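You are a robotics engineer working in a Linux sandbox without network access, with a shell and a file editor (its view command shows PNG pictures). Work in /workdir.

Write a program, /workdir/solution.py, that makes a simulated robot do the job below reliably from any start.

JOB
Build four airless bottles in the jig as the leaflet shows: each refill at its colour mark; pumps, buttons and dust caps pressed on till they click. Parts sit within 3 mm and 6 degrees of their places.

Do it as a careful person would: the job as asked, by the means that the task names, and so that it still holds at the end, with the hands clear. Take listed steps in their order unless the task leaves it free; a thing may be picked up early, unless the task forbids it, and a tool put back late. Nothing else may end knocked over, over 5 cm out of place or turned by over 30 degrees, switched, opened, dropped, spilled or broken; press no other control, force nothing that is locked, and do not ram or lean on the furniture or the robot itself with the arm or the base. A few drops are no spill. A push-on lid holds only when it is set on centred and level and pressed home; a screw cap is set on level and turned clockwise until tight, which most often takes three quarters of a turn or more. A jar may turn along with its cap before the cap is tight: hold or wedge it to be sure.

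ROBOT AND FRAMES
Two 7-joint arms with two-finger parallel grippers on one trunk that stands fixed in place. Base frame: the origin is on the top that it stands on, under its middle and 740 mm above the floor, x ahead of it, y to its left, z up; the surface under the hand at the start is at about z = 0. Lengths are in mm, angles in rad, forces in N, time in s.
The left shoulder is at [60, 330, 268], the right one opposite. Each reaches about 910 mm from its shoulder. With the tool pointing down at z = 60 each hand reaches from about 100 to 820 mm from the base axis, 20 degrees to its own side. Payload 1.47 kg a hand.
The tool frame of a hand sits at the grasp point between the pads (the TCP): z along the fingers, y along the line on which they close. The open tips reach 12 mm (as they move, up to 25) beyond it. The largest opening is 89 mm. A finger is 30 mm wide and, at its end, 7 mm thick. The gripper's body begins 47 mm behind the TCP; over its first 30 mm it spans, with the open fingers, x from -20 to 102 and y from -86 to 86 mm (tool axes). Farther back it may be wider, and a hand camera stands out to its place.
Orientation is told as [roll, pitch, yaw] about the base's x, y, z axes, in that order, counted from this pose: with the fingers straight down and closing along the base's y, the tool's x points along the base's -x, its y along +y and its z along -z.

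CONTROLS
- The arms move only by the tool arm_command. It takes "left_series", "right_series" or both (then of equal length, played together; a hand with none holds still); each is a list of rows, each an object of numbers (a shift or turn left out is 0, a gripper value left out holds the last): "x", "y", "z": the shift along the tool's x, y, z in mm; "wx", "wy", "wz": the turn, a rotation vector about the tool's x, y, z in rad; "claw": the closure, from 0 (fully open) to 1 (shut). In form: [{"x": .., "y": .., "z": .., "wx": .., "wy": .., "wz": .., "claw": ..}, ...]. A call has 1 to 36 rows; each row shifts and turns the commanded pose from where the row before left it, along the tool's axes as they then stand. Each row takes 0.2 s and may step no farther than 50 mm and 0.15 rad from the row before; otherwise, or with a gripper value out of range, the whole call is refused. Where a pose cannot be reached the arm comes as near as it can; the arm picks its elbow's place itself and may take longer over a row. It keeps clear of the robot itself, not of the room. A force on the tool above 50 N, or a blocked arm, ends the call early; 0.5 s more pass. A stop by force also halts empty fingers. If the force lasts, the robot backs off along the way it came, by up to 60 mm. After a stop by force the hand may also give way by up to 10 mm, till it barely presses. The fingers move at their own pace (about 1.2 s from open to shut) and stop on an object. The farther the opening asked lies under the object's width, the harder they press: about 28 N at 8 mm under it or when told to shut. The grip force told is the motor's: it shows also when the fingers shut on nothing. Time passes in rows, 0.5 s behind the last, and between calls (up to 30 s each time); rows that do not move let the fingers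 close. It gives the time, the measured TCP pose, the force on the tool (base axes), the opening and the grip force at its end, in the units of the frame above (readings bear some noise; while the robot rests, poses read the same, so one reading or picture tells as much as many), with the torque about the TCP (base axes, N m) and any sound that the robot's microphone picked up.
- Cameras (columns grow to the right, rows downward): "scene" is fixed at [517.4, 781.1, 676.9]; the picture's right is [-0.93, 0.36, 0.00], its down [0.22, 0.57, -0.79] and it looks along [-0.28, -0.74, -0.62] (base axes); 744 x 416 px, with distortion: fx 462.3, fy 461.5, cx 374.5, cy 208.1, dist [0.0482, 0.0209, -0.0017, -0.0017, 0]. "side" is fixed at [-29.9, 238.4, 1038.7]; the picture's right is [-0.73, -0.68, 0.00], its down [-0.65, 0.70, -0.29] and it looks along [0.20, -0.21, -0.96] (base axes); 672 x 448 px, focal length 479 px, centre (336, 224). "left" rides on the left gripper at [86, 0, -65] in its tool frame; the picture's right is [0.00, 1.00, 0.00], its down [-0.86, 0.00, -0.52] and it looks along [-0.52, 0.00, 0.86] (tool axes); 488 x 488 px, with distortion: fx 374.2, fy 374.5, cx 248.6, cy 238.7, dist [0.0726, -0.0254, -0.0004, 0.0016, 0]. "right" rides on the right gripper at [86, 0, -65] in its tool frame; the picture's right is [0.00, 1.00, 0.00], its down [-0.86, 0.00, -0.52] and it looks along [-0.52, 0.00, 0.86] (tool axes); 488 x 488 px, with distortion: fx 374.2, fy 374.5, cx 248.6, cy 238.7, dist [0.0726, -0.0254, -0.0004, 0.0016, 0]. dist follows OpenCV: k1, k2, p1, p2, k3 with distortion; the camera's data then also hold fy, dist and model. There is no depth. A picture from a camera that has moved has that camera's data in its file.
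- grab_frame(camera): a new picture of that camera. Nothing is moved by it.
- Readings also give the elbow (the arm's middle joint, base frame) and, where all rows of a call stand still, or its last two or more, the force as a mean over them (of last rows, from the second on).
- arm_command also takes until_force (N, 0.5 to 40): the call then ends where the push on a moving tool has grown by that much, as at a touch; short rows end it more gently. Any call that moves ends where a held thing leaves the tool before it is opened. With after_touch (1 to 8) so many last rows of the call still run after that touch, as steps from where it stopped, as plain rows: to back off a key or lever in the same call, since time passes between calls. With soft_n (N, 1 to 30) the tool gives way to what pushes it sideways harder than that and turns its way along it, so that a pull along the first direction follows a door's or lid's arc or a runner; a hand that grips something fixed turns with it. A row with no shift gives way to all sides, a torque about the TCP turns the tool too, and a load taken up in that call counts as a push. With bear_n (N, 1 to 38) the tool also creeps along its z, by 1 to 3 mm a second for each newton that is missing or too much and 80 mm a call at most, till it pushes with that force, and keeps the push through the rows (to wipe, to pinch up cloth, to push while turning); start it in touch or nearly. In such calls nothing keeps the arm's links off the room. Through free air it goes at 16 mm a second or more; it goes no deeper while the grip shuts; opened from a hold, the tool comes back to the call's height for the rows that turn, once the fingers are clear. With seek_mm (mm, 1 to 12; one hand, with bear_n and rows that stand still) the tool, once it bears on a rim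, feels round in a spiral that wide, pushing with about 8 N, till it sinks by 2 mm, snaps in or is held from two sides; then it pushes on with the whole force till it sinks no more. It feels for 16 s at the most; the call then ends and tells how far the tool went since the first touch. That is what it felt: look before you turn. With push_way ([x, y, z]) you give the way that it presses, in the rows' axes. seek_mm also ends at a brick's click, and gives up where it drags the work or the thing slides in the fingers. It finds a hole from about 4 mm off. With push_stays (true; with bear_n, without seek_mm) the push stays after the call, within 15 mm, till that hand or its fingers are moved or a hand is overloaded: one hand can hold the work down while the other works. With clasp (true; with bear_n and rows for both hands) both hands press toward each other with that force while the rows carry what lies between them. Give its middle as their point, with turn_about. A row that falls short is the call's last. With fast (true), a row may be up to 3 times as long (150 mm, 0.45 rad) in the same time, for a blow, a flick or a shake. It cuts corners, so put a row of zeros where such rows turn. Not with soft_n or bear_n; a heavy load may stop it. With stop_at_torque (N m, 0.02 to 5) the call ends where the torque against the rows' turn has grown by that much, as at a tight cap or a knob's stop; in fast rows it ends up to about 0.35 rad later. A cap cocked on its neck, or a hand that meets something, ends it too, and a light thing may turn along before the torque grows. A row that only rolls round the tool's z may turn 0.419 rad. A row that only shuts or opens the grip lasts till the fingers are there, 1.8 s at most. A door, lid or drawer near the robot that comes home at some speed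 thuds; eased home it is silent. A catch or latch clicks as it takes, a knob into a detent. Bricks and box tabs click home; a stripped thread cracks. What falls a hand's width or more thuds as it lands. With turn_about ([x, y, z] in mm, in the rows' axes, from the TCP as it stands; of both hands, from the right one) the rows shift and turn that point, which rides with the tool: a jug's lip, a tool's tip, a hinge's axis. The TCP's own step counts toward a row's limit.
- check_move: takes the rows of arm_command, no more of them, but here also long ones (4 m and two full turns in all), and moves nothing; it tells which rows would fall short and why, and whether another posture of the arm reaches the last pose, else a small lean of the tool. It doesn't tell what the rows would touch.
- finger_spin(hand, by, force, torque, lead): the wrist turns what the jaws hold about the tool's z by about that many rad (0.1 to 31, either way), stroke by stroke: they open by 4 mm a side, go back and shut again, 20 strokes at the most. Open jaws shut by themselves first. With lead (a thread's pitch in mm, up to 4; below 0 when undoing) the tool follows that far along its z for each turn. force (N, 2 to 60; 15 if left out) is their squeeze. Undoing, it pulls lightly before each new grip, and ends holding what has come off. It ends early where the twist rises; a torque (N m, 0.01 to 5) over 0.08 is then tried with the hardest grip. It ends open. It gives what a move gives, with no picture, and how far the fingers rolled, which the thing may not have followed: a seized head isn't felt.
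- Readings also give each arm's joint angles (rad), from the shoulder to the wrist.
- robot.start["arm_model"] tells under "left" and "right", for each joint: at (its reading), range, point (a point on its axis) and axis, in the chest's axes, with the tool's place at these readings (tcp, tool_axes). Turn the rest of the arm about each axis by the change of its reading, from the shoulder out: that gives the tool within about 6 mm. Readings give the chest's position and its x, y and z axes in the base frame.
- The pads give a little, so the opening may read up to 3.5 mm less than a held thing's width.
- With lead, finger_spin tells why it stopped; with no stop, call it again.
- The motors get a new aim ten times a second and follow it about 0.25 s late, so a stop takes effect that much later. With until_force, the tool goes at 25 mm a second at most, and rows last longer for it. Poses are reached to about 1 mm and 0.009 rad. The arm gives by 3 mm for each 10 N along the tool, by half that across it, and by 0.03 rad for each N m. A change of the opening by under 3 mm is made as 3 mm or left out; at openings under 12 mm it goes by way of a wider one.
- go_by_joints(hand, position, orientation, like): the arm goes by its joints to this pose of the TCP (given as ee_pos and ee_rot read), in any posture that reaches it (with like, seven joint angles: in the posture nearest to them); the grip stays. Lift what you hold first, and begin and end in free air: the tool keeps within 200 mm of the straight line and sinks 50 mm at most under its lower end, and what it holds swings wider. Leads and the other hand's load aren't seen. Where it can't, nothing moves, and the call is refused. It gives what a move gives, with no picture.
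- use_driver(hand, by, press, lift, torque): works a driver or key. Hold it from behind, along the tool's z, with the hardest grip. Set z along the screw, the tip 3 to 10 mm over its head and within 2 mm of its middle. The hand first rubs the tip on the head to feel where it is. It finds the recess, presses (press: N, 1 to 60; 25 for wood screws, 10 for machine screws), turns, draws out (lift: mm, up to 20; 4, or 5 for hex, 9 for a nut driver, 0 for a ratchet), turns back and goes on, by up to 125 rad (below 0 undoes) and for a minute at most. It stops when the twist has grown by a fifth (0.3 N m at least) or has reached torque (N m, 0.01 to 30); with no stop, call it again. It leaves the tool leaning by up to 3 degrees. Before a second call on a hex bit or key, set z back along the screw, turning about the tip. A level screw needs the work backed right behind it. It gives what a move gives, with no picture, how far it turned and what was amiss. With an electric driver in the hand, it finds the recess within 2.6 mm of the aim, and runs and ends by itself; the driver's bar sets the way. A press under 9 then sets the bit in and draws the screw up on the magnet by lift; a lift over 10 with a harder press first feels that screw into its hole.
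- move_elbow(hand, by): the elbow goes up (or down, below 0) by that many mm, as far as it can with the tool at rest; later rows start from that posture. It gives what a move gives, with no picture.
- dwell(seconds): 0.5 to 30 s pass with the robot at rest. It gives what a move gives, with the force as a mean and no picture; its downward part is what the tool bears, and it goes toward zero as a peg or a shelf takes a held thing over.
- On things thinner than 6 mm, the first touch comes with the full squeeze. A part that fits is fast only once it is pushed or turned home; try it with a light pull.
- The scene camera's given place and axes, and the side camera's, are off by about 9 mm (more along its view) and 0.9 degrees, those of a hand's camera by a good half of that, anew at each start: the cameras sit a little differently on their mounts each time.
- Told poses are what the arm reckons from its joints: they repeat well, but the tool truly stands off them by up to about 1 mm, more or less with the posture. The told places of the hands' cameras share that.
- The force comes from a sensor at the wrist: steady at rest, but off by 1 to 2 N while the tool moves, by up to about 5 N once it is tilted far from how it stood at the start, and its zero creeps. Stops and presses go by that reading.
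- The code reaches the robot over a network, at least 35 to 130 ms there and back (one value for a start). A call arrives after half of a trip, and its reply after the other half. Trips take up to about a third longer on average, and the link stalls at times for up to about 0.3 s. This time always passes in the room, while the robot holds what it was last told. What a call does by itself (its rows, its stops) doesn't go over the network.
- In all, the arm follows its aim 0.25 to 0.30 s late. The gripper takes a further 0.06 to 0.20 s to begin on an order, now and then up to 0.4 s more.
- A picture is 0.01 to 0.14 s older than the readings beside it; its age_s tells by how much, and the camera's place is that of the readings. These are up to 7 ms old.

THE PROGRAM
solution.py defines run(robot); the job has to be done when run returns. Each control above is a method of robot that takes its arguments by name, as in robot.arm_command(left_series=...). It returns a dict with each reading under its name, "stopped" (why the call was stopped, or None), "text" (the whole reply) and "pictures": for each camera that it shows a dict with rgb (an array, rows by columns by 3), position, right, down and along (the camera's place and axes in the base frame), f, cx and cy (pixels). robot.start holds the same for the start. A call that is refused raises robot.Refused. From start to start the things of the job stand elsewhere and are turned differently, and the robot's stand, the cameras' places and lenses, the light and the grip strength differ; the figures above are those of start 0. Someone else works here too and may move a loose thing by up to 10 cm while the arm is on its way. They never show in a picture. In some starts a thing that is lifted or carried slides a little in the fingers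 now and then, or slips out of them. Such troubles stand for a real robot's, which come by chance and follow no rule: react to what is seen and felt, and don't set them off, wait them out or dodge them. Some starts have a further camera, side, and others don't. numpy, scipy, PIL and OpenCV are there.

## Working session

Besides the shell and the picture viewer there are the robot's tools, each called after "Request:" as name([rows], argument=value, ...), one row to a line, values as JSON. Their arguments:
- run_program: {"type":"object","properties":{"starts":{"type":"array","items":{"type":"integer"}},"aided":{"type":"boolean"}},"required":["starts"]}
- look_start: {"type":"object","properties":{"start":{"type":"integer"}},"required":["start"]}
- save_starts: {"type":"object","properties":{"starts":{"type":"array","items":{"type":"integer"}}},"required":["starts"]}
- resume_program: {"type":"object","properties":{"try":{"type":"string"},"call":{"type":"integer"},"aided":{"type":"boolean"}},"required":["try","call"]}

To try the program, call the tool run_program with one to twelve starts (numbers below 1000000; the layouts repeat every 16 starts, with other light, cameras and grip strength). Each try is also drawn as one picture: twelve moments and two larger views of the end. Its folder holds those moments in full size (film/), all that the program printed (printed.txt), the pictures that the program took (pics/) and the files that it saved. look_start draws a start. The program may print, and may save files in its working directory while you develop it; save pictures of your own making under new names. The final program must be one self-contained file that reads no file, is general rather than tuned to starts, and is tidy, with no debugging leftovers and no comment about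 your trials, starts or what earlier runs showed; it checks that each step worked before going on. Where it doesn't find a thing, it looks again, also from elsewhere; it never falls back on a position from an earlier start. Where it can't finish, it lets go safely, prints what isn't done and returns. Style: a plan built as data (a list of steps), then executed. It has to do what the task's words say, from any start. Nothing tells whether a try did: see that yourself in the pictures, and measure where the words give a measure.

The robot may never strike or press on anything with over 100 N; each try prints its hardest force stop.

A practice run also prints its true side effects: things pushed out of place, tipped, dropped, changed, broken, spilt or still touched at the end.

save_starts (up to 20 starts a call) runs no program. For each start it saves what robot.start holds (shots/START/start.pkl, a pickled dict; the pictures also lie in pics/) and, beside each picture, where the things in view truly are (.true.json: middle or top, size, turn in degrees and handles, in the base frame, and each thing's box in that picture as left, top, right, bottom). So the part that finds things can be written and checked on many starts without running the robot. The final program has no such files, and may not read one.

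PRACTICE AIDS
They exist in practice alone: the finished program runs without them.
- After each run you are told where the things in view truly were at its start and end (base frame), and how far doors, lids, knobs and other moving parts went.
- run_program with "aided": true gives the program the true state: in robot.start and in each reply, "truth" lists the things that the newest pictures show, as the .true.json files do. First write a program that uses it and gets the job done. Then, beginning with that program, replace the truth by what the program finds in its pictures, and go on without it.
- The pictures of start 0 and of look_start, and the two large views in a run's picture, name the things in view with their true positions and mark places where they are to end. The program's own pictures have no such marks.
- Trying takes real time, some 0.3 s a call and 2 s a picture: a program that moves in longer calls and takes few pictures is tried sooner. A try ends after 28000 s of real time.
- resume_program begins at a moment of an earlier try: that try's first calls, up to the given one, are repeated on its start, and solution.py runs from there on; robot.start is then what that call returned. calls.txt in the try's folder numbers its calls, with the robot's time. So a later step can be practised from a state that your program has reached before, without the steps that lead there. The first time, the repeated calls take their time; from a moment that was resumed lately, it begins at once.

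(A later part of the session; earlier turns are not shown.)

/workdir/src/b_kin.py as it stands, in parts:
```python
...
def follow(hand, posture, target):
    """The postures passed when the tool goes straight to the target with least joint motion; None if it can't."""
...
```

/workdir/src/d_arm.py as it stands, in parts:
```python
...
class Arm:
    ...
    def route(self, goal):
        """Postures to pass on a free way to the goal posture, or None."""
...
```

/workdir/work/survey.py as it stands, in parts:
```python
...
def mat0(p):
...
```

Request:
run_program(starts=[0,1])

```text
start 0: the program ran to its end; ended at 61 s after 45 calls; force stops 0; side effects: none; picture: runs/005_start0/film.png
truly, at the start (base frame, mm): outer shell middle [168.0, 251.0, 37.0], turned 32.0 degrees; serum refill middle [355.0, 424.0, 50.0], turned 123.0 degrees; outer shell middle [484.0, 225.0, 47.0], turned 118.0 degrees; serum refill middle [138.0, 420.0, 13.0], turned -91.0 degrees; outer shell middle [457.0, 166.0, 47.0], turned 2.0 degrees; serum refill middle [445.0, 365.0, 50.0], turned -105.0 degrees; outer shell middle [361.0, 50.0, 47.0], turned -78.0 degrees; serum refill middle [301.0, 367.0, 50.0], turned -80.0 degrees; airless pump middle [175.0, -270.0, 23.0], turned -171.0 degrees; push button middle [196.0, 55.0, 19.0], turned -53.0 degrees; dust cap middle [212.0, 119.0, 27.0], turned 22.0 degrees; airless pump middle [480.0, -7.0, 28.0], turned 165.0 degrees; push button middle [327.0, -206.0, 19.0], turned -148.0 degrees; dust cap middle [395.0, -128.0, 27.0], turned 180.0 degrees; airless pump middle [426.0, 79.0, 28.0], turned -158.0 degrees; push button middle [335.0, -267.0, 19.0], turned 165.0 degrees
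truly, at the end (base frame, mm): outer shell middle [168.0, 251.0, 37.0], turned 32.0 degrees; serum refill middle [355.0, 424.0, 50.0], turned 123.0 degrees; outer shell middle [484.0, 225.0, 47.0], turned 118.0 degrees; serum refill middle [138.0, 420.0, 13.0], turned -91.0 degrees; outer shell middle [457.0, 166.0, 47.0], turned 2.0 degrees; serum refill middle [445.0, 365.0, 50.0], turned -105.0 degrees; outer shell middle [361.0, 50.0, 47.0], turned -78.0 degrees; serum refill middle [301.0, 367.0, 50.0], turned -80.0 degrees; airless pump middle [175.0, -270.0, 23.0], turned -171.0 degrees; push button middle [196.0, 55.0, 19.0], turned -53.0 degrees; dust cap middle [212.0, 119.0, 27.0], turned 22.0 degrees; airless pump middle [480.0, -7.0, 28.0], turned 165.0 degrees; push button middle [327.0, -206.0, 19.0], turned -148.0 degrees; dust cap middle [395.0, -128.0, 27.0], turned 180.0 degrees; airless pump middle [426.0, 79.0, 28.0], turned -158.0 degrees; push button middle [335.0, -267.0, 19.0], turned 165.0 degrees
survey left [-0.77  -0.267 -0.243  2.075  0.197  1.798 -2.628] 116 8.2
survey left [-0.688 -0.244 -0.019  2.161  0.576  1.159 -1.564] 175 11.2
survey left [-0.258 -0.316 -0.047  2.217  0.557  1.218 -1.634] 153 13.5
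survey left [-0.209 -0.585 -0.159  2.337  0.244  1.81  -2.457] 104 16.4
survey left [ 0.298 -0.374  0.065  2.199  0.422  1.688 -2.321] 168 18.2
survey left [ 0.29  -0.353 -0.042  2.302  0.517  0.904 -1.162] 153 20.5
jig left [ 0.66  -0.515  0.105  2.573  0.15   1.136 -2.162] 146 22.5
jig left [ 0.646 -0.464  0.124  2.553  0.168  1.007 -1.197] 149 24.5
jig left [ 0.62  -0.436  0.084  2.546 -0.003  0.937  0.4  ] 154 27.2
jig left [ 0.599 -0.506  0.08   2.569 -0.061  1.115  1.967] 151 29.9
survey right [-0.045 -0.454 -0.033  2.239  0.206  1.85  -2.71 ] 43 35.0
survey right [-0.01  -0.586 -0.058  2.498  0.417  0.853 -0.925] 39 38.1
survey right [ 0.337 -0.445  0.141  2.435  0.246  0.627 -0.321] 30 40.6
survey right [ 0.429 -0.339  0.026  2.175  0.442  1.63  -2.234] 30 45.4
jig right [ 1.077  0.115  0.024  1.955  0.096  1.119 -2.082] 85 47.8
jig right [ 1.154  0.106 -0.103  1.963 -0.072  1.141  2.353] 129 56.1
jig right [ 1.08   0.147 -0.037  1.932 -0.108  1.045  1.396] 133 58.1
jig right [ 1.061  0.182  0.021  1.904  0.023  0.96  -0.202] 98 60.9

start 1: the program ran to its end; ended at 62 s after 43 calls; force stops 0; side effects: none; picture: runs/005_start1/film.png
truly, at the start (base frame, mm): outer shell middle [164.0, 224.0, 37.0], turned 137.0 degrees; serum refill middle [382.0, 229.0, 50.0], turned 14.0 degrees; outer shell middle [370.0, -178.0, 47.0], turned -26.0 degrees; serum refill middle [238.0, 230.0, 50.0], turned 159.0 degrees; outer shell middle [390.0, -81.0, 47.0], turned -91.0 degrees; serum refill middle [431.0, 203.0, 50.0], turned -144.0 degrees; outer shell middle [414.0, 142.0, 47.0], turned -18.0 degrees; serum refill middle [330.0, 241.0, 50.0], turned -96.0 degrees; airless pump middle [206.0, -39.0, 28.0], turned -164.0 degrees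; push button middle [207.0, -269.0, 19.0], turned 104.0 degrees; dust cap middle [196.0, -473.0, 27.0], turned -114.0 degrees; airless pump middle [391.0, 58.0, 28.0], turned 77.0 degrees; push button middle [371.0, -473.0, 19.0], turned -151.0 degrees; dust cap middle [492.0, -472.0, 27.0], turned 173.0 degrees; airless pump middle [428.0, -129.0, 28.0], turned 79.0 degrees; push button middle [495.0, -340.0, 19.0], turned 60.0 degrees
truly, at the end (base frame, mm): outer shell middle [164.0, 224.0, 37.0], turned 137.0 degrees; serum refill middle [382.0, 229.0, 50.0], turned 14.0 degrees; outer shell middle [370.0, -178.0, 47.0], turned -26.0 degrees; serum refill middle [238.0, 230.0, 50.0], turned 159.0 degrees; outer shell middle [390.0, -81.0, 47.0], turned -91.0 degrees; serum refill middle [431.0, 203.0, 50.0], turned -144.0 degrees; outer shell middle [414.0, 142.0, 47.0], turned -18.0 degrees; serum refill middle [330.0, 241.0, 50.0], turned -96.0 degrees; airless pump middle [206.0, -39.0, 28.0], turned -164.0 degrees; push button middle [207.0, -269.0, 19.0], turned 104.0 degrees; dust cap middle [196.0, -473.0, 27.0], turned -114.0 degrees; airless pump middle [391.0, 58.0, 28.0], turned 77.0 degrees; push button middle [371.0, -473.0, 19.0], turned -151.0 degrees; dust cap middle [492.0, -472.0, 27.0], turned 173.0 degrees; airless pump middle [428.0, -129.0, 28.0], turned 79.0 degrees; push button middle [495.0, -340.0, 19.0], turned 60.0 degrees
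survey left [ 0.15  -0.487 -0.239  2.251  0.131  1.85  -2.669] 122 4.1
survey left [ 0.129 -0.632 -0.23   2.52   0.29   0.845 -0.878] 131 8.0
survey left [ 0.401 -0.499  0.049  2.478  0.194  0.644 -0.314] 134 9.8
survey left [ 0.457 -0.67  -0.096  2.454  0.469  1.478 -1.833] 100 12.7
survey left [ 1.012 -0.496 -0.014  2.44   0.44   0.805 -0.892] 118 14.8
survey left [ 0.995 -0.065 -0.284  2.065  0.33   0.665 -0.649] 154 17.1
jig left [ 1.15   0.058 -0.049  2.033  0.117  1.068 -1.796] 60 20.2
jig left [ 1.154  0.108 -0.07   1.993  0.065  0.953 -0.52 ] 97 22.6
jig left [ 1.169  0.091 -0.133  2.007 -0.089  0.998  1.084] 148 25.3
jig left [ 1.175  0.04  -0.131  2.044 -0.075  1.131  2.353] 147 27.7
survey right [-0.778 -0.318  0.321  2.112 -0.155  1.813  2.646] 141 33.4
survey right [-0.525 -0.447  0.393  2.344 -0.356  0.944  1.168] 153 36.2
survey right [-0.112 -0.588  0.41   2.449 -0.253  0.911  1.037] 162 37.7
survey right [ 0.049 -0.55   0.429  2.271 -0.093  1.827  2.513] 99 40.5
jig right [ 0.545 -0.506  0.257  2.548  0.209  1.166 -2.466] 145 48.6
jig right [ 0.548 -0.503  0.194  2.553  0.019  1.147  2.279] 152 56.6
jig right [ 0.564 -0.436  0.173  2.534 -0.014  0.983  1.033] 156 59.0
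jig right [ 0.632 -0.408  0.175  2.517  0.14   0.946 -0.555] 156 61.7
```

```bash
cd /workdir; sed -i "s/^        print(tag,a.hand.*$//" work/survey.py; cat src/a_head.py src/b_kin.py src/c_world.py src/d_arm.py work/survey.py > solution.py
```

```text
(no output)
```

Request:
run_program(starts=[2,3,4,5,6,7,8])

```text
start 2: the program ran to its end; ended at 58 s after 44 calls; force stops 0; side effects: none; picture: runs/006_start2/film.png
truly, at the start (base frame, mm): outer shell middle [255.0, 382.0, 47.0], turned -180.0 degrees; serum refill middle [346.0, 282.0, 50.0], turned 162.0 degrees; outer shell middle [324.0, 220.0, 47.0], turned -90.0 degrees; serum refill middle [163.0, 263.0, 40.0], turned 154.0 degrees; outer shell middle [444.0, 154.0, 47.0], turned 52.0 degrees; serum refill middle [434.0, 299.0, 50.0], turned 149.0 degrees; outer shell middle [372.0, 16.0, 47.0], turned -116.0 degrees; serum refill middle [317.0, 344.0, 50.0], turned -81.0 degrees; airless pump middle [172.0, -52.0, 23.0], turned 6.0 degrees; push button middle [207.0, -378.0, 19.0], turned -105.0 degrees; dust cap middle [189.0, -294.0, 27.0], turned -23.0 degrees; airless pump middle [485.0, 14.0, 28.0], turned 99.0 degrees; push button middle [324.0, -331.0, 19.0], turned -99.0 degrees; dust cap middle [433.0, -396.0, 27.0], turned 114.0 degrees; airless pump middle [452.0, -127.0, 28.0], turned 174.0 degrees; push button middle [375.0, -206.0, 19.0], turned -147.0 degrees
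truly, at the end (base frame, mm): outer shell middle [255.0, 382.0, 47.0], turned -180.0 degrees; serum refill middle [346.0, 282.0, 50.0], turned 162.0 degrees; outer shell middle [324.0, 220.0, 47.0], turned -90.0 degrees; serum refill middle [163.0, 263.0, 40.0], turned 154.0 degrees; outer shell middle [444.0, 154.0, 47.0], turned 52.0 degrees; serum refill middle [434.0, 299.0, 50.0], turned 149.0 degrees; outer shell middle [372.0, 16.0, 47.0], turned -116.0 degrees; serum refill middle [317.0, 344.0, 50.0], turned -81.0 degrees; airless pump middle [172.0, -52.0, 23.0], turned 6.0 degrees; push button middle [207.0, -378.0, 19.0], turned -105.0 degrees; dust cap middle [189.0, -294.0, 27.0], turned -23.0 degrees; airless pump middle [485.0, 14.0, 28.0], turned 99.0 degrees; push button middle [324.0, -331.0, 19.0], turned -99.0 degrees; dust cap middle [433.0, -396.0, 27.0], turned 114.0 degrees; airless pump middle [452.0, -127.0, 28.0], turned 174.0 degrees; push button middle [375.0, -206.0, 19.0], turned -147.0 degrees

start 3: the program ran to its end; ended at 74 s after 50 calls; force stops 0; side effects: none; picture: runs/006_start3/film.png
truly, at the start (base frame, mm): outer shell middle [158.0, 268.0, 37.0], turned -130.0 degrees; serum refill middle [405.0, 374.0, 50.0], turned 26.0 degrees; outer shell middle [378.0, 186.0, 47.0], turned 174.0 degrees; serum refill middle [175.0, 407.0, 40.0], turned -157.0 degrees; outer shell middle [447.0, 127.0, 47.0], turned 80.0 degrees; serum refill middle [490.0, 371.0, 50.0], turned -73.0 degrees; outer shell middle [385.0, 270.0, 47.0], turned 45.0 degrees; serum refill middle [343.0, 392.0, 50.0], turned 13.0 degrees; airless pump middle [167.0, 104.0, 22.0], turned 139.0 degrees; push button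 middle [205.0, 25.0, 19.0], turned -67.0 degrees; dust cap middle [251.0, -272.0, 27.0], turned -115.0 degrees; airless pump middle [482.0, 9.0, 28.0], turned -127.0 degrees; push button middle [349.0, -130.0, 19.0], turned -159.0 degrees; dust cap middle [406.0, -264.0, 27.0], turned 81.0 degrees; airless pump middle [394.0, 14.0, 28.0], turned -105.0 degrees; push button middle [345.0, -205.0, 19.0], turned -4.0 degrees
truly, at the end (base frame, mm): outer shell middle [158.0, 268.0, 37.0], turned -130.0 degrees; serum refill middle [405.0, 374.0, 50.0], turned 26.0 degrees; outer shell middle [378.0, 186.0, 47.0], turned 174.0 degrees; serum refill middle [175.0, 407.0, 40.0], turned -157.0 degrees; outer shell middle [447.0, 127.0, 47.0], turned 80.0 degrees; serum refill middle [490.0, 371.0, 50.0], turned -73.0 degrees; outer shell middle [385.0, 270.0, 47.0], turned 45.0 degrees; serum refill middle [343.0, 392.0, 50.0], turned 13.0 degrees; airless pump middle [167.0, 104.0, 22.0], turned 139.0 degrees; push button middle [205.0, 25.0, 19.0], turned -67.0 degrees; dust cap middle [251.0, -272.0, 27.0], turned -115.0 degrees; airless pump middle [482.0, 9.0, 28.0], turned -127.0 degrees; push button middle [349.0, -130.0, 19.0], turned -159.0 degrees; dust cap middle [406.0, -264.0, 27.0], turned 81.0 degrees; airless pump middle [394.0, 14.0, 28.0], turned -105.0 degrees; push button middle [345.0, -205.0, 19.0], turned -4.0 degrees

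start 4: the program ran to its end; ended at 64 s after 47 calls; force stops 0; side effects: none; picture: runs/006_start4/film.png
truly, at the start (base frame, mm): outer shell middle [207.0, 111.0, 47.0], turned 131.0 degrees; serum refill middle [406.0, 364.0, 50.0], turned -146.0 degrees; outer shell middle [431.0, 97.0, 47.0], turned -60.0 degrees; serum refill middle [229.0, 441.0, 50.0], turned -34.0 degrees; outer shell middle [385.0, 272.0, 47.0], turned 118.0 degrees; serum refill middle [497.0, 395.0, 50.0], turned 38.0 degrees; outer shell middle [271.0, 306.0, 47.0], turned 168.0 degrees; serum refill middle [343.0, 393.0, 50.0], turned 44.0 degrees; airless pump middle [207.0, -228.0, 28.0], turned 22.0 degrees; push button middle [208.0, -61.0, 19.0], turned -55.0 degrees; dust cap middle [217.0, -299.0, 27.0], turned 116.0 degrees; airless pump middle [453.0, 175.0, 28.0], turned -157.0 degrees; push button middle [363.0, -282.0, 19.0], turned -179.0 degrees; dust cap middle [364.0, -228.0, 27.0], turned 28.0 degrees; airless pump middle [380.0, 164.0, 28.0], turned 7.0 degrees; push button middle [284.0, -115.0, 19.0], turned -33.0 degrees
truly, at the end (base frame, mm): outer shell middle [207.0, 111.0, 47.0], turned 131.0 degrees; serum refill middle [406.0, 364.0, 50.0], turned -146.0 degrees; outer shell middle [431.0, 97.0, 47.0], turned -60.0 degrees; serum refill middle [229.0, 441.0, 50.0], turned -34.0 degrees; outer shell middle [385.0, 272.0, 47.0], turned 118.0 degrees; serum refill middle [497.0, 395.0, 50.0], turned 38.0 degrees; outer shell middle [271.0, 306.0, 47.0], turned 168.0 degrees; serum refill middle [343.0, 393.0, 50.0], turned 44.0 degrees; airless pump middle [207.0, -228.0, 28.0], turned 22.0 degrees; push button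 middle [208.0, -61.0, 19.0], turned -55.0 degrees; dust cap middle [217.0, -299.0, 27.0], turned 116.0 degrees; airless pump middle [453.0, 175.0, 28.0], turned -157.0 degrees; push button middle [363.0, -282.0, 19.0], turned -179.0 degrees; dust cap middle [364.0, -228.0, 27.0], turned 28.0 degrees; airless pump middle [380.0, 164.0, 28.0], turned 7.0 degrees; push button middle [284.0, -115.0, 19.0], turned -33.0 degrees

start 5: the program ran to its end; ended at 59 s after 45 calls; force stops 0; side effects: none; picture: runs/006_start5/film.png
truly, at the start (base frame, mm): outer shell middle [204.0, 471.0, 47.0], turned -65.0 degrees; serum refill middle [404.0, 360.0, 50.0], turned -79.0 degrees; outer shell middle [402.0, 107.0, 47.0], turned -91.0 degrees; serum refill middle [235.0, 363.0, 50.0], turned 87.0 degrees; outer shell middle [460.0, 118.0, 47.0], turned -112.0 degrees; serum refill middle [556.0, 358.0, 13.0], turned -92.0 degrees; outer shell middle [445.0, 26.0, 47.0], turned 171.0 degrees; serum refill middle [316.0, 406.0, 50.0], turned -169.0 degrees; airless pump middle [170.0, -203.0, 18.0], turned -72.0 degrees; push button middle [190.0, -52.0, 19.0], turned 60.0 degrees; dust cap middle [164.0, -127.0, 17.0], turned -90.0 degrees; airless pump middle [282.0, -63.0, 28.0], turned 33.0 degrees; push button middle [369.0, -200.0, 19.0], turned -178.0 degrees; dust cap middle [375.0, -153.0, 27.0], turned -165.0 degrees; airless pump middle [355.0, 200.0, 28.0], turned 95.0 degrees; push button middle [442.0, -154.0, 19.0], turned 37.0 degrees
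truly, at the end (base frame, mm): outer shell middle [204.0, 471.0, 47.0], turned -65.0 degrees; serum refill middle [404.0, 360.0, 50.0], turned -79.0 degrees; outer shell middle [402.0, 107.0, 47.0], turned -91.0 degrees; serum refill middle [235.0, 363.0, 50.0], turned 87.0 degrees; outer shell middle [460.0, 118.0, 47.0], turned -112.0 degrees; serum refill middle [556.0, 358.0, 13.0], turned -92.0 degrees; outer shell middle [445.0, 26.0, 47.0], turned 171.0 degrees; serum refill middle [316.0, 406.0, 50.0], turned -169.0 degrees; airless pump middle [170.0, -203.0, 18.0], turned -72.0 degrees; push button middle [190.0, -52.0, 19.0], turned 60.0 degrees; dust cap middle [164.0, -127.0, 17.0], turned -90.0 degrees; airless pump middle [282.0, -63.0, 28.0], turned 33.0 degrees; push button middle [369.0, -200.0, 19.0], turned -178.0 degrees; dust cap middle [375.0, -153.0, 27.0], turned -165.0 degrees; airless pump middle [355.0, 200.0, 28.0], turned 95.0 degrees; push button middle [442.0, -154.0, 19.0], turned 37.0 degrees

start 6: the program ran to its end; ended at 57 s after 44 calls; force stops 0; side effects: none; picture: runs/006_start6/film.png
truly, at the start (base frame, mm): outer shell middle [221.0, 242.0, 47.0], turned -43.0 degrees; serum refill middle [463.0, 234.0, 50.0], turned 64.0 degrees; outer shell middle [396.0, -43.0, 47.0], turned 171.0 degrees; serum refill middle [237.0, 193.0, 50.0], turned 93.0 degrees; outer shell middle [442.0, 35.0, 47.0], turned 26.0 degrees; serum refill middle [571.0, 165.0, 13.0], turned -92.0 degrees; outer shell middle [360.0, 58.0, 47.0], turned -156.0 degrees; serum refill middle [312.0, 182.0, 50.0], turned -68.0 degrees; airless pump middle [203.0, -273.0, 28.0], turned 140.0 degrees; push button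 middle [202.0, -162.0, 19.0], turned -39.0 degrees; dust cap middle [170.0, -425.0, 17.0], turned -77.0 degrees; airless pump middle [377.0, -109.0, 28.0], turned -106.0 degrees; push button middle [299.0, -401.0, 19.0], turned -76.0 degrees; dust cap middle [421.0, -495.0, 27.0], turned 148.0 degrees; airless pump middle [457.0, -78.0, 28.0], turned -131.0 degrees; push button middle [481.0, -489.0, 19.0], turned -22.0 degrees
truly, at the end (base frame, mm): outer shell middle [221.0, 242.0, 47.0], turned -43.0 degrees; serum refill middle [463.0, 234.0, 50.0], turned 64.0 degrees; outer shell middle [396.0, -43.0, 47.0], turned 171.0 degrees; serum refill middle [237.0, 193.0, 50.0], turned 93.0 degrees; outer shell middle [442.0, 35.0, 47.0], turned 26.0 degrees; serum refill middle [571.0, 165.0, 13.0], turned -92.0 degrees; outer shell middle [360.0, 58.0, 47.0], turned -156.0 degrees; serum refill middle [312.0, 182.0, 50.0], turned -68.0 degrees; airless pump middle [203.0, -273.0, 28.0], turned 140.0 degrees; push button middle [202.0, -162.0, 19.0], turned -39.0 degrees; airless pump middle [377.0, -109.0, 28.0], turned -106.0 degrees; push button middle [299.0, -401.0, 19.0], turned -76.0 degrees; dust cap middle [421.0, -495.0, 27.0], turned 148.0 degrees; airless pump middle [457.0, -78.0, 28.0], turned -131.0 degrees; push button middle [481.0, -489.0, 19.0], turned -22.0 degrees; dust cap middle [420.0, -368.0, 27.0], turned 20.0 degrees

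start 7: the program ran to its end; ended at 62 s after 46 calls; force stops 0; side effects: none; picture: runs/006_start7/film.png
truly, at the start (base frame, mm): outer shell middle [166.0, 124.0, 37.0], turned 12.0 degrees; serum refill middle [395.0, 326.0, 50.0], turned 83.0 degrees; outer shell middle [302.0, 180.0, 47.0], turned -80.0 degrees; serum refill middle [204.0, 282.0, 50.0], turned 123.0 degrees; outer shell middle [458.0, -3.0, 47.0], turned -66.0 degrees; serum refill middle [447.0, 316.0, 50.0], turned 12.0 degrees; outer shell middle [413.0, 237.0, 47.0], turned -81.0 degrees; serum refill middle [340.0, 287.0, 50.0], turned -49.0 degrees; airless pump middle [175.0, 23.0, 24.0], turned 71.0 degrees; push button middle [220.0, -311.0, 19.0], turned 69.0 degrees; dust cap middle [211.0, -370.0, 27.0], turned -86.0 degrees; airless pump middle [469.0, 85.0, 28.0], turned 104.0 degrees; push button middle [358.0, -395.0, 19.0], turned -104.0 degrees; dust cap middle [488.0, -365.0, 27.0], turned 70.0 degrees; airless pump middle [433.0, -73.0, 28.0], turned 36.0 degrees; push button middle [428.0, -261.0, 19.0], turned -157.0 degrees
truly, at the end (base frame, mm): outer shell middle [166.0, 124.0, 37.0], turned 12.0 degrees; serum refill middle [395.0, 326.0, 50.0], turned 83.0 degrees; outer shell middle [302.0, 180.0, 47.0], turned -80.0 degrees; serum refill middle [204.0, 282.0, 50.0], turned 123.0 degrees; outer shell middle [458.0, -3.0, 47.0], turned -66.0 degrees; serum refill middle [447.0, 316.0, 50.0], turned 12.0 degrees; outer shell middle [413.0, 237.0, 47.0], turned -81.0 degrees; serum refill middle [340.0, 287.0, 50.0], turned -49.0 degrees; airless pump middle [175.0, 23.0, 24.0], turned 71.0 degrees; push button middle [220.0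, -311.0, 19.0], turned 69.0 degrees; dust cap middle [211.0, -370.0, 27.0], turned -86.0 degrees; airless pump middle [469.0, 85.0, 28.0], turned 104.0 degrees; push button middle [358.0, -395.0, 19.0], turned -104.0 degrees; dust cap middle [488.0, -365.0, 27.0], turned 70.0 degrees; airless pump middle [433.0, -73.0, 28.0], turned 36.0 degrees; push button middle [428.0, -261.0, 19.0], turned -157.0 degrees

start 8: the program ran to its end; ended at 62 s after 46 calls; force stops 0; side effects: none; picture: runs/006_start8/film.png
truly, at the start (base frame, mm): outer shell middle [219.0, 421.0, 47.0], turned -16.0 degrees; serum refill middle [318.0, 348.0, 50.0], turned 36.0 degrees; outer shell middle [310.0, 219.0, 47.0], turned -72.0 degrees; serum refill middle [164.0, 376.0, 50.0], turned -50.0 degrees; outer shell middle [378.0, 182.0, 47.0], turned -137.0 degrees; serum refill middle [424.0, 339.0, 50.0], turned 100.0 degrees; outer shell middle [222.0, 285.0, 47.0], turned -132.0 degrees; serum refill middle [274.0, 345.0, 50.0], turned -90.0 degrees; airless pump middle [121.0, 156.0, 23.0], turned 15.0 degrees; push button middle [149.0, 92.0, 19.0], turned -99.0 degrees; dust cap middle [105.0, -49.0, 16.0], turned -90.0 degrees; airless pump middle [353.0, -18.0, 28.0], turned 5.0 degrees; push button middle [294.0, -252.0, 19.0], turned -104.0 degrees; dust cap middle [320.0, -162.0, 27.0], turned -3.0 degrees; airless pump middle [414.0, -13.0, 28.0], turned 140.0 degrees; push button middle [277.0, -325.0, 19.0], turned 162.0 degrees
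truly, at the end (base frame, mm): outer shell middle [219.0, 421.0, 47.0], turned -16.0 degrees; serum refill middle [318.0, 348.0, 50.0], turned 36.0 degrees; outer shell middle [310.0, 219.0, 47.0], turned -72.0 degrees; serum refill middle [164.0, 376.0, 50.0], turned -50.0 degrees; outer shell middle [378.0, 182.0, 47.0], turned -137.0 degrees; serum refill middle [424.0, 339.0, 50.0], turned 100.0 degrees; outer shell middle [222.0, 285.0, 47.0], turned -132.0 degrees; serum refill middle [274.0, 345.0, 50.0], turned -90.0 degrees; airless pump middle [121.0, 156.0, 23.0], turned 15.0 degrees; push button middle [149.0, 92.0, 19.0], turned -99.0 degrees; dust cap middle [105.0, -49.0, 16.0], turned -90.0 degrees; airless pump middle [353.0, -18.0, 28.0], turned 5.0 degrees; push button middle [294.0, -252.0, 19.0], turned -104.0 degrees; dust cap middle [320.0, -162.0, 27.0], turned -3.0 degrees; airless pump middle [414.0, -13.0, 28.0], turned 140.0 degrees; push button middle [277.0, -325.0, 19.0], turned 162.0 degrees
```

Request:
run_program(starts=[9,10,11,12,13,14,15])

```text
start 9: the program ran to its end; ended at 59 s after 46 calls; force stops 0; side effects: none; picture: runs/007_start9/film.png
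truly, at the start (base frame, mm): outer shell middle [132.0, 232.0, 16.0], turned -169.0 degrees; serum refill middle [421.0, 439.0, 50.0], turned 89.0 degrees; outer shell middle [387.0, 301.0, 47.0], turned -144.0 degrees; serum refill middle [256.0, 443.0, 50.0], turned 107.0 degrees; outer shell middle [373.0, 150.0, 47.0], turned 28.0 degrees; serum refill middle [452.0, 365.0, 50.0], turned -112.0 degrees; outer shell middle [382.0, 89.0, 47.0], turned 130.0 degrees; serum refill middle [327.0, 431.0, 50.0], turned -93.0 degrees; airless pump middle [166.0, 107.0, 18.0], turned 120.0 degrees; push button middle [261.0, -262.0, 19.0], turned -77.0 degrees; dust cap middle [169.0, 50.0, 21.0], turned -107.0 degrees; airless pump middle [476.0, 159.0, 28.0], turned 18.0 degrees; push button middle [279.0, -178.0, 19.0], turned -127.0 degrees; dust cap middle [357.0, -231.0, 27.0], turned 8.0 degrees; airless pump middle [335.0, -94.0, 28.0], turned -67.0 degrees; push button middle [408.0, -228.0, 19.0], turned 26.0 degrees
truly, at the end (base frame, mm): outer shell middle [132.0, 232.0, 16.0], turned -169.0 degrees; serum refill middle [421.0, 439.0, 50.0], turned 89.0 degrees; outer shell middle [387.0, 301.0, 47.0], turned -144.0 degrees; serum refill middle [256.0, 443.0, 50.0], turned 107.0 degrees; outer shell middle [373.0, 150.0, 47.0], turned 28.0 degrees; serum refill middle [452.0, 365.0, 50.0], turned -112.0 degrees; outer shell middle [382.0, 89.0, 47.0], turned 130.0 degrees; serum refill middle [327.0, 431.0, 50.0], turned -93.0 degrees; airless pump middle [166.0, 107.0, 18.0], turned 120.0 degrees; push button middle [261.0, -262.0, 19.0], turned -77.0 degrees; dust cap middle [169.0, 50.0, 21.0], turned -107.0 degrees; airless pump middle [476.0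, 159.0, 28.0], turned 18.0 degrees; push button middle [279.0, -178.0, 19.0], turned -127.0 degrees; dust cap middle [357.0, -231.0, 27.0], turned 8.0 degrees; airless pump middle [335.0, -94.0, 28.0], turned -67.0 degrees; push button middle [408.0, -228.0, 19.0], turned 26.0 degrees

start 10: the program ran to its end; ended at 60 s after 45 calls; force stops 0; side effects: none; picture: runs/007_start10/film.png
truly, at the start (base frame, mm): outer shell middle [206.0, -45.0, 47.0], turned 180.0 degrees; serum refill middle [430.0, 312.0, 50.0], turned 48.0 degrees; outer shell middle [290.0, 227.0, 47.0], turned -29.0 degrees; serum refill middle [275.0, 333.0, 50.0], turned 54.0 degrees; outer shell middle [293.0, 176.0, 47.0], turned 180.0 degrees; serum refill middle [479.0, 316.0, 50.0], turned -40.0 degrees; outer shell middle [374.0, 35.0, 47.0], turned -31.0 degrees; serum refill middle [356.0, 318.0, 50.0], turned -120.0 degrees; airless pump middle [173.0, -119.0, 23.0], turned 0.0 degrees; push button middle [176.0, -366.0, 13.0], turned 101.0 degrees; dust cap middle [205.0, -228.0, 27.0], turned -21.0 degrees; airless pump middle [484.0, -31.0, 28.0], turned -174.0 degrees; push button middle [294.0, -240.0, 19.0], turned -168.0 degrees; dust cap middle [452.0, -323.0, 27.0], turned 146.0 degrees; airless pump middle [463.0, -86.0, 28.0], turned -90.0 degrees; push button middle [299.0, -380.0, 19.0], turned -25.0 degrees
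truly, at the end (base frame, mm): outer shell middle [206.0, -45.0, 47.0], turned 180.0 degrees; serum refill middle [430.0, 312.0, 50.0], turned 48.0 degrees; outer shell middle [290.0, 227.0, 47.0], turned -29.0 degrees; serum refill middle [275.0, 333.0, 50.0], turned 54.0 degrees; outer shell middle [293.0, 176.0, 47.0], turned 180.0 degrees; serum refill middle [479.0, 316.0, 50.0], turned -40.0 degrees; outer shell middle [374.0, 35.0, 47.0], turned -31.0 degrees; serum refill middle [356.0, 318.0, 50.0], turned -120.0 degrees; airless pump middle [173.0, -119.0, 23.0], turned 0.0 degrees; push button middle [176.0, -366.0, 13.0], turned 101.0 degrees; dust cap middle [205.0, -228.0, 27.0], turned -21.0 degrees; airless pump middle [484.0, -31.0, 28.0], turned -174.0 degrees; push button middle [294.0, -240.0, 19.0], turned -168.0 degrees; airless pump middle [463.0, -86.0, 28.0], turned -90.0 degrees; push button middle [299.0, -380.0, 19.0], turned -25.0 degrees; dust cap middle [308.0, -296.0, 27.0], turned 117.0 degrees

start 11: the program ran to its end; ended at 62 s after 43 calls; force stops 0; side effects: none; picture: runs/007_start11/film.png
truly, at the start (base frame, mm): outer shell middle [168.0, 197.0, 37.0], turned 120.0 degrees; serum refill middle [412.0, 277.0, 50.0], turned 115.0 degrees; outer shell middle [378.0, -19.0, 47.0], turned 130.0 degrees; serum refill middle [212.0, 271.0, 50.0], turned 28.0 degrees; outer shell middle [385.0, 126.0, 47.0], turned 170.0 degrees; serum refill middle [500.0, 339.0, 50.0], turned -95.0 degrees; outer shell middle [460.0, 112.0, 47.0], turned 14.0 degrees; serum refill middle [357.0, 306.0, 50.0], turned -94.0 degrees; airless pump middle [170.0, -26.0, 23.0], turned -129.0 degrees; push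 button middle [190.0, -125.0, 19.0], turned 84.0 degrees; dust cap middle [162.0, -284.0, 16.0], turned -90.0 degrees; airless pump middle [373.0, 48.0, 28.0], turned -14.0 degrees; push button middle [492.0, 65.0, 19.0], turned -42.0 degrees; dust cap middle [382.0, -401.0, 27.0], turned 27.0 degrees; airless pump middle [394.0, -130.0, 28.0], turned 167.0 degrees; push button middle [457.0, -233.0, 19.0], turned -120.0 degrees
truly, at the end (base frame, mm): outer shell middle [168.0, 197.0, 37.0], turned 120.0 degrees; serum refill middle [412.0, 277.0, 50.0], turned 115.0 degrees; outer shell middle [378.0, -19.0, 47.0], turned 130.0 degrees; serum refill middle [212.0, 271.0, 50.0], turned 28.0 degrees; outer shell middle [385.0, 126.0, 47.0], turned 170.0 degrees; serum refill middle [500.0, 339.0, 50.0], turned -95.0 degrees; outer shell middle [460.0, 112.0, 47.0], turned 14.0 degrees; serum refill middle [357.0, 306.0, 50.0], turned -94.0 degrees; airless pump middle [170.0, -26.0, 23.0], turned -129.0 degrees; push button middle [190.0, -125.0, 19.0], turned 84.0 degrees; dust cap middle [162.0, -284.0, 16.0], turned -90.0 degrees; airless pump middle [373.0, 48.0, 28.0], turned -14.0 degrees; push button middle [492.0, 65.0, 19.0], turned -42.0 degrees; dust cap middle [382.0, -401.0, 27.0], turned 27.0 degrees; airless pump middle [394.0, -130.0, 28.0], turned 167.0 degrees; push button middle [457.0, -233.0, 19.0], turned -120.0 degrees

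start 12: the program ran to its end; ended at 62 s after 45 calls; force stops 0; side effects: none; picture: runs/007_start12/film.png
truly, at the start (base frame, mm): outer shell middle [162.0, 210.0, 37.0], turned -174.0 degrees; serum refill middle [371.0, 327.0, 50.0], turned 44.0 degrees; outer shell middle [393.0, -113.0, 47.0], turned 133.0 degrees; serum refill middle [171.0, 340.0, 40.0], turned 58.0 degrees; outer shell middle [373.0, 152.0, 47.0], turned -106.0 degrees; serum refill middle [456.0, 295.0, 50.0], turned -90.0 degrees; outer shell middle [476.0, -4.0, 47.0], turned 104.0 degrees; serum refill middle [304.0, 332.0, 50.0], turned -46.0 degrees; airless pump middle [234.0, -342.0, 28.0], turned 15.0 degrees; push button middle [220.0, -245.0, 19.0], turned 119.0 degrees; dust cap middle [204.0, -102.0, 27.0], turned -26.0 degrees; airless pump middle [381.0, -60.0, 28.0], turned 176.0 degrees; push button middle [434.0, -312.0, 19.0], turned -60.0 degrees; dust cap middle [419.0, -406.0, 27.0], turned 129.0 degrees; airless pump middle [272.0, -147.0, 28.0], turned 80.0 degrees; push button middle [315.0, -318.0, 19.0], turned 15.0 degrees
truly, at the end (base frame, mm): outer shell middle [162.0, 210.0, 37.0], turned -174.0 degrees; serum refill middle [371.0, 327.0, 50.0], turned 44.0 degrees; outer shell middle [393.0, -113.0, 47.0], turned 133.0 degrees; serum refill middle [171.0, 340.0, 40.0], turned 58.0 degrees; outer shell middle [373.0, 152.0, 47.0], turned -106.0 degrees; serum refill middle [456.0, 295.0, 50.0], turned -90.0 degrees; outer shell middle [476.0, -4.0, 47.0], turned 104.0 degrees; serum refill middle [304.0, 332.0, 50.0], turned -46.0 degrees; airless pump middle [234.0, -342.0, 28.0], turned 15.0 degrees; push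 button middle [220.0, -245.0, 19.0], turned 119.0 degrees; dust cap middle [204.0, -102.0, 27.0], turned -26.0 degrees; airless pump middle [381.0, -60.0, 28.0], turned 176.0 degrees; push button middle [434.0, -312.0, 19.0], turned -60.0 degrees; dust cap middle [419.0, -406.0, 27.0], turned 129.0 degrees; airless pump middle [272.0, -147.0, 28.0], turned 80.0 degrees; push button middle [315.0, -318.0, 19.0], turned 15.0 degrees

start 13: the program ran to its end; ended at 63 s after 49 calls; force stops 0; side effects: none; picture: runs/007_start13/film.png
truly, at the start (base frame, mm): outer shell middle [159.0, 212.0, 47.0], turned -34.0 degrees; serum refill middle [360.0, 448.0, 50.0], turned 28.0 degrees; outer shell middle [344.0, 116.0, 47.0], turned 35.0 degrees; serum refill middle [97.0, 413.0, 13.0], turned 93.0 degrees; outer shell middle [309.0, 239.0, 47.0], turned 55.0 degrees; serum refill middle [440.0, 449.0, 50.0], turned 79.0 degrees; outer shell middle [239.0, 348.0, 47.0], turned -22.0 degrees; serum refill middle [265.0, 419.0, 50.0], turned -87.0 degrees; airless pump middle [207.0, -46.0, 28.0], turned -52.0 degrees; push button middle [113.0, 53.0, 9.0], turned 116.0 degrees; dust cap middle [118.0, -173.0, 17.0], turned 149.0 degrees; airless pump middle [341.0, 61.0, 28.0], turned -89.0 degrees; push button middle [411.0, -73.0, 19.0], turned -95.0 degrees; dust cap middle [230.0, -232.0, 27.0], turned 170.0 degrees; airless pump middle [428.0, 272.0, 28.0], turned 171.0 degrees; push button middle [415.0, -224.0, 19.0], turned 161.0 degrees
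truly, at the end (base frame, mm): outer shell middle [159.0, 212.0, 47.0], turned -34.0 degrees; serum refill middle [360.0, 448.0, 50.0], turned 28.0 degrees; outer shell middle [344.0, 116.0, 47.0], turned 35.0 degrees; serum refill middle [97.0, 413.0, 13.0], turned 93.0 degrees; outer shell middle [309.0, 239.0, 47.0], turned 55.0 degrees; serum refill middle [440.0, 449.0, 50.0], turned 79.0 degrees; outer shell middle [239.0, 348.0, 47.0], turned -22.0 degrees; serum refill middle [265.0, 419.0, 50.0], turned -87.0 degrees; airless pump middle [207.0, -46.0, 28.0], turned -52.0 degrees; push button middle [113.0, 53.0, 9.0], turned 116.0 degrees; dust cap middle [118.0, -173.0, 17.0], turned 149.0 degrees; airless pump middle [341.0, 61.0, 28.0], turned -89.0 degrees; push button middle [411.0, -73.0, 19.0], turned -95.0 degrees; dust cap middle [230.0, -232.0, 27.0], turned 170.0 degrees; airless pump middle [428.0, 272.0, 28.0], turned 171.0 degrees; push button middle [415.0, -224.0, 19.0], turned 161.0 degrees

start 14: the program crashed; ended at 0 s after 0 calls; force stops 0; side effects: none; picture: runs/007_start14/film.png
truly, at the start (base frame, mm): outer shell middle [233.0, 305.0, 47.0], turned -162.0 degrees; serum refill middle [344.0, 443.0, 50.0], turned -2.0 degrees; outer shell middle [480.0, 138.0, 47.0], turned 126.0 degrees; serum refill middle [189.0, 382.0, 50.0], turned -61.0 degrees; outer shell middle [398.0, 270.0, 47.0], turned 127.0 degrees; serum refill middle [455.0, 371.0, 50.0], turned -179.0 degrees; outer shell middle [463.0, 266.0, 47.0], turned 67.0 degrees; serum refill middle [324.0, 395.0, 50.0], turned -90.0 degrees; airless pump middle [225.0, -285.0, 28.0], turned -18.0 degrees; push button middle [197.0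, 61.0, 19.0], turned 139.0 degrees; dust cap middle [208.0, -53.0, 27.0], turned 114.0 degrees; airless pump middle [279.0, -50.0, 28.0], turned 36.0 degrees; push button middle [408.0, -307.0, 19.0], turned -127.0 degrees; dust cap middle [353.0, -310.0, 27.0], turned 24.0 degrees; airless pump middle [468.0, 39.0, 28.0], turned -5.0 degrees; push button middle [496.0, -223.0, 19.0], turned -172.0 degrees
truly, at the end (base frame, mm): outer shell middle [233.0, 305.0, 47.0], turned -162.0 degrees; serum refill middle [344.0, 443.0, 50.0], turned -2.0 degrees; outer shell middle [480.0, 138.0, 47.0], turned 126.0 degrees; serum refill middle [189.0, 382.0, 50.0], turned -61.0 degrees; outer shell middle [398.0, 270.0, 47.0], turned 127.0 degrees; serum refill middle [455.0, 371.0, 50.0], turned -179.0 degrees; outer shell middle [463.0, 266.0, 47.0], turned 67.0 degrees; serum refill middle [324.0, 395.0, 50.0], turned -90.0 degrees; airless pump middle [225.0, -285.0, 28.0], turned -18.0 degrees; push button middle [197.0, 61.0, 19.0], turned 139.0 degrees; dust cap middle [208.0, -53.0, 27.0], turned 114.0 degrees; airless pump middle [279.0, -50.0, 28.0], turned 36.0 degrees; push button middle [408.0, -307.0, 19.0], turned -127.0 degrees; dust cap middle [353.0, -310.0, 27.0], turned 24.0 degrees; airless pump middle [468.0, 39.0, 28.0], turned -5.0 degrees; push button middle [496.0, -223.0, 19.0], turned -172.0 degrees
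Traceback (most recent call last):
  File "solution.py", line 525, in run
    a=rig.arms[h]; park(a.other)
                   ~~~~^^^^^^^^^
  File "solution.py", line 522, in park
    a.reach([pose(tool_axes(yaw),[330,np.clip(abs(y),400,480)*np.sign(y),480]) for yaw in np.arange(-3,3.2,.5)])
    ~~~~~~~^^^^^^^^^^^^^^^^^^^^^^^^^^^^^^^^^^^^^^^^^^^^^^^^^^^^^^^^^^^^^^^^^^^^^^^^^^^^^^^^^^^^^^^^^^^^^^^^^^^^^
  File "solution.py", line 461, in reach
    return self.go(posture)
           ~~~~~~~^^^^^^^^^
  File "solution.py", line 444, in go
    raise Trouble(f"the {self.hand} arm finds no free way")
<run_path>.Trouble: the right arm finds no free way

start 15: the program ran to its end; ended at 63 s after 45 calls; force stops 0; side effects: none; picture: runs/007_start15/film.png
truly, at the start (base frame, mm): outer shell middle [108.0, 50.0, 37.0], turned 159.0 degrees; serum refill middle [320.0, 275.0, 50.0], turned 153.0 degrees; outer shell middle [385.0, 35.0, 47.0], turned 156.0 degrees; serum refill middle [211.0, 292.0, 50.0], turned -83.0 degrees; outer shell middle [321.0, -104.0, 47.0], turned -59.0 degrees; serum refill middle [456.0, 290.0, 50.0], turned 103.0 degrees; outer shell middle [244.0, 144.0, 47.0], turned 8.0 degrees; serum refill middle [274.0, 245.0, 50.0], turned -90.0 degrees; airless pump middle [150.0, -10.0, 28.0], turned -53.0 degrees; push button middle [160.0, -277.0, 19.0], turned 42.0 degrees; dust cap middle [161.0, -81.0, 27.0], turned 110.0 degrees; airless pump middle [405.0, -209.0, 28.0], turned 133.0 degrees; push button middle [355.0, -450.0, 19.0], turned 107.0 degrees; dust cap middle [264.0, -387.0, 27.0], turned -160.0 degrees; airless pump middle [436.0, -129.0, 28.0], turned -21.0 degrees; push button middle [352.0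, -343.0, 19.0], turned 12.0 degrees
truly, at the end (base frame, mm): outer shell middle [108.0, 50.0, 37.0], turned 159.0 degrees; serum refill middle [320.0, 275.0, 50.0], turned 153.0 degrees; outer shell middle [385.0, 35.0, 47.0], turned 156.0 degrees; serum refill middle [211.0, 292.0, 50.0], turned -83.0 degrees; outer shell middle [321.0, -104.0, 47.0], turned -59.0 degrees; serum refill middle [456.0, 290.0, 50.0], turned 103.0 degrees; outer shell middle [244.0, 144.0, 47.0], turned 8.0 degrees; serum refill middle [274.0, 245.0, 50.0], turned -90.0 degrees; airless pump middle [150.0, -10.0, 28.0], turned -53.0 degrees; push button middle [160.0, -277.0, 19.0], turned 42.0 degrees; dust cap middle [161.0, -81.0, 27.0], turned 110.0 degrees; airless pump middle [405.0, -209.0, 28.0], turned 133.0 degrees; push button middle [355.0, -450.0, 19.0], turned 107.0 degrees; dust cap middle [264.0, -387.0, 27.0], turned -160.0 degrees; airless pump middle [436.0, -129.0, 28.0], turned -21.0 degrees; push button middle [352.0, -343.0, 19.0], turned 12.0 degrees
```

```bash
cd /workdir
cat > work/v1.py <<'E'
import sys,glob; sys.path.insert(0,'work')
from cam import *
def load(s): return pickle.load(open(sorted(glob.glob(f'runs/00[5-8]_start{s}/log.pkl'))[-1],'rb'))
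if __name__=='__main__':
    lo,L=load(int(sys.argv[1]))
    J=[cv2.resize(l[3]['rgb'][:,:,::-1],None,fx=.7,fy=.7,interpolation=cv2.INTER_AREA) for l in L if l[0]=='survey']
    cv2.imwrite('work/m.png',np.vstack([np.hstack(J[i:i+5]) for i in (0,5)]))
E
python3 work/v1.py 5
```

```text
(no output)
```

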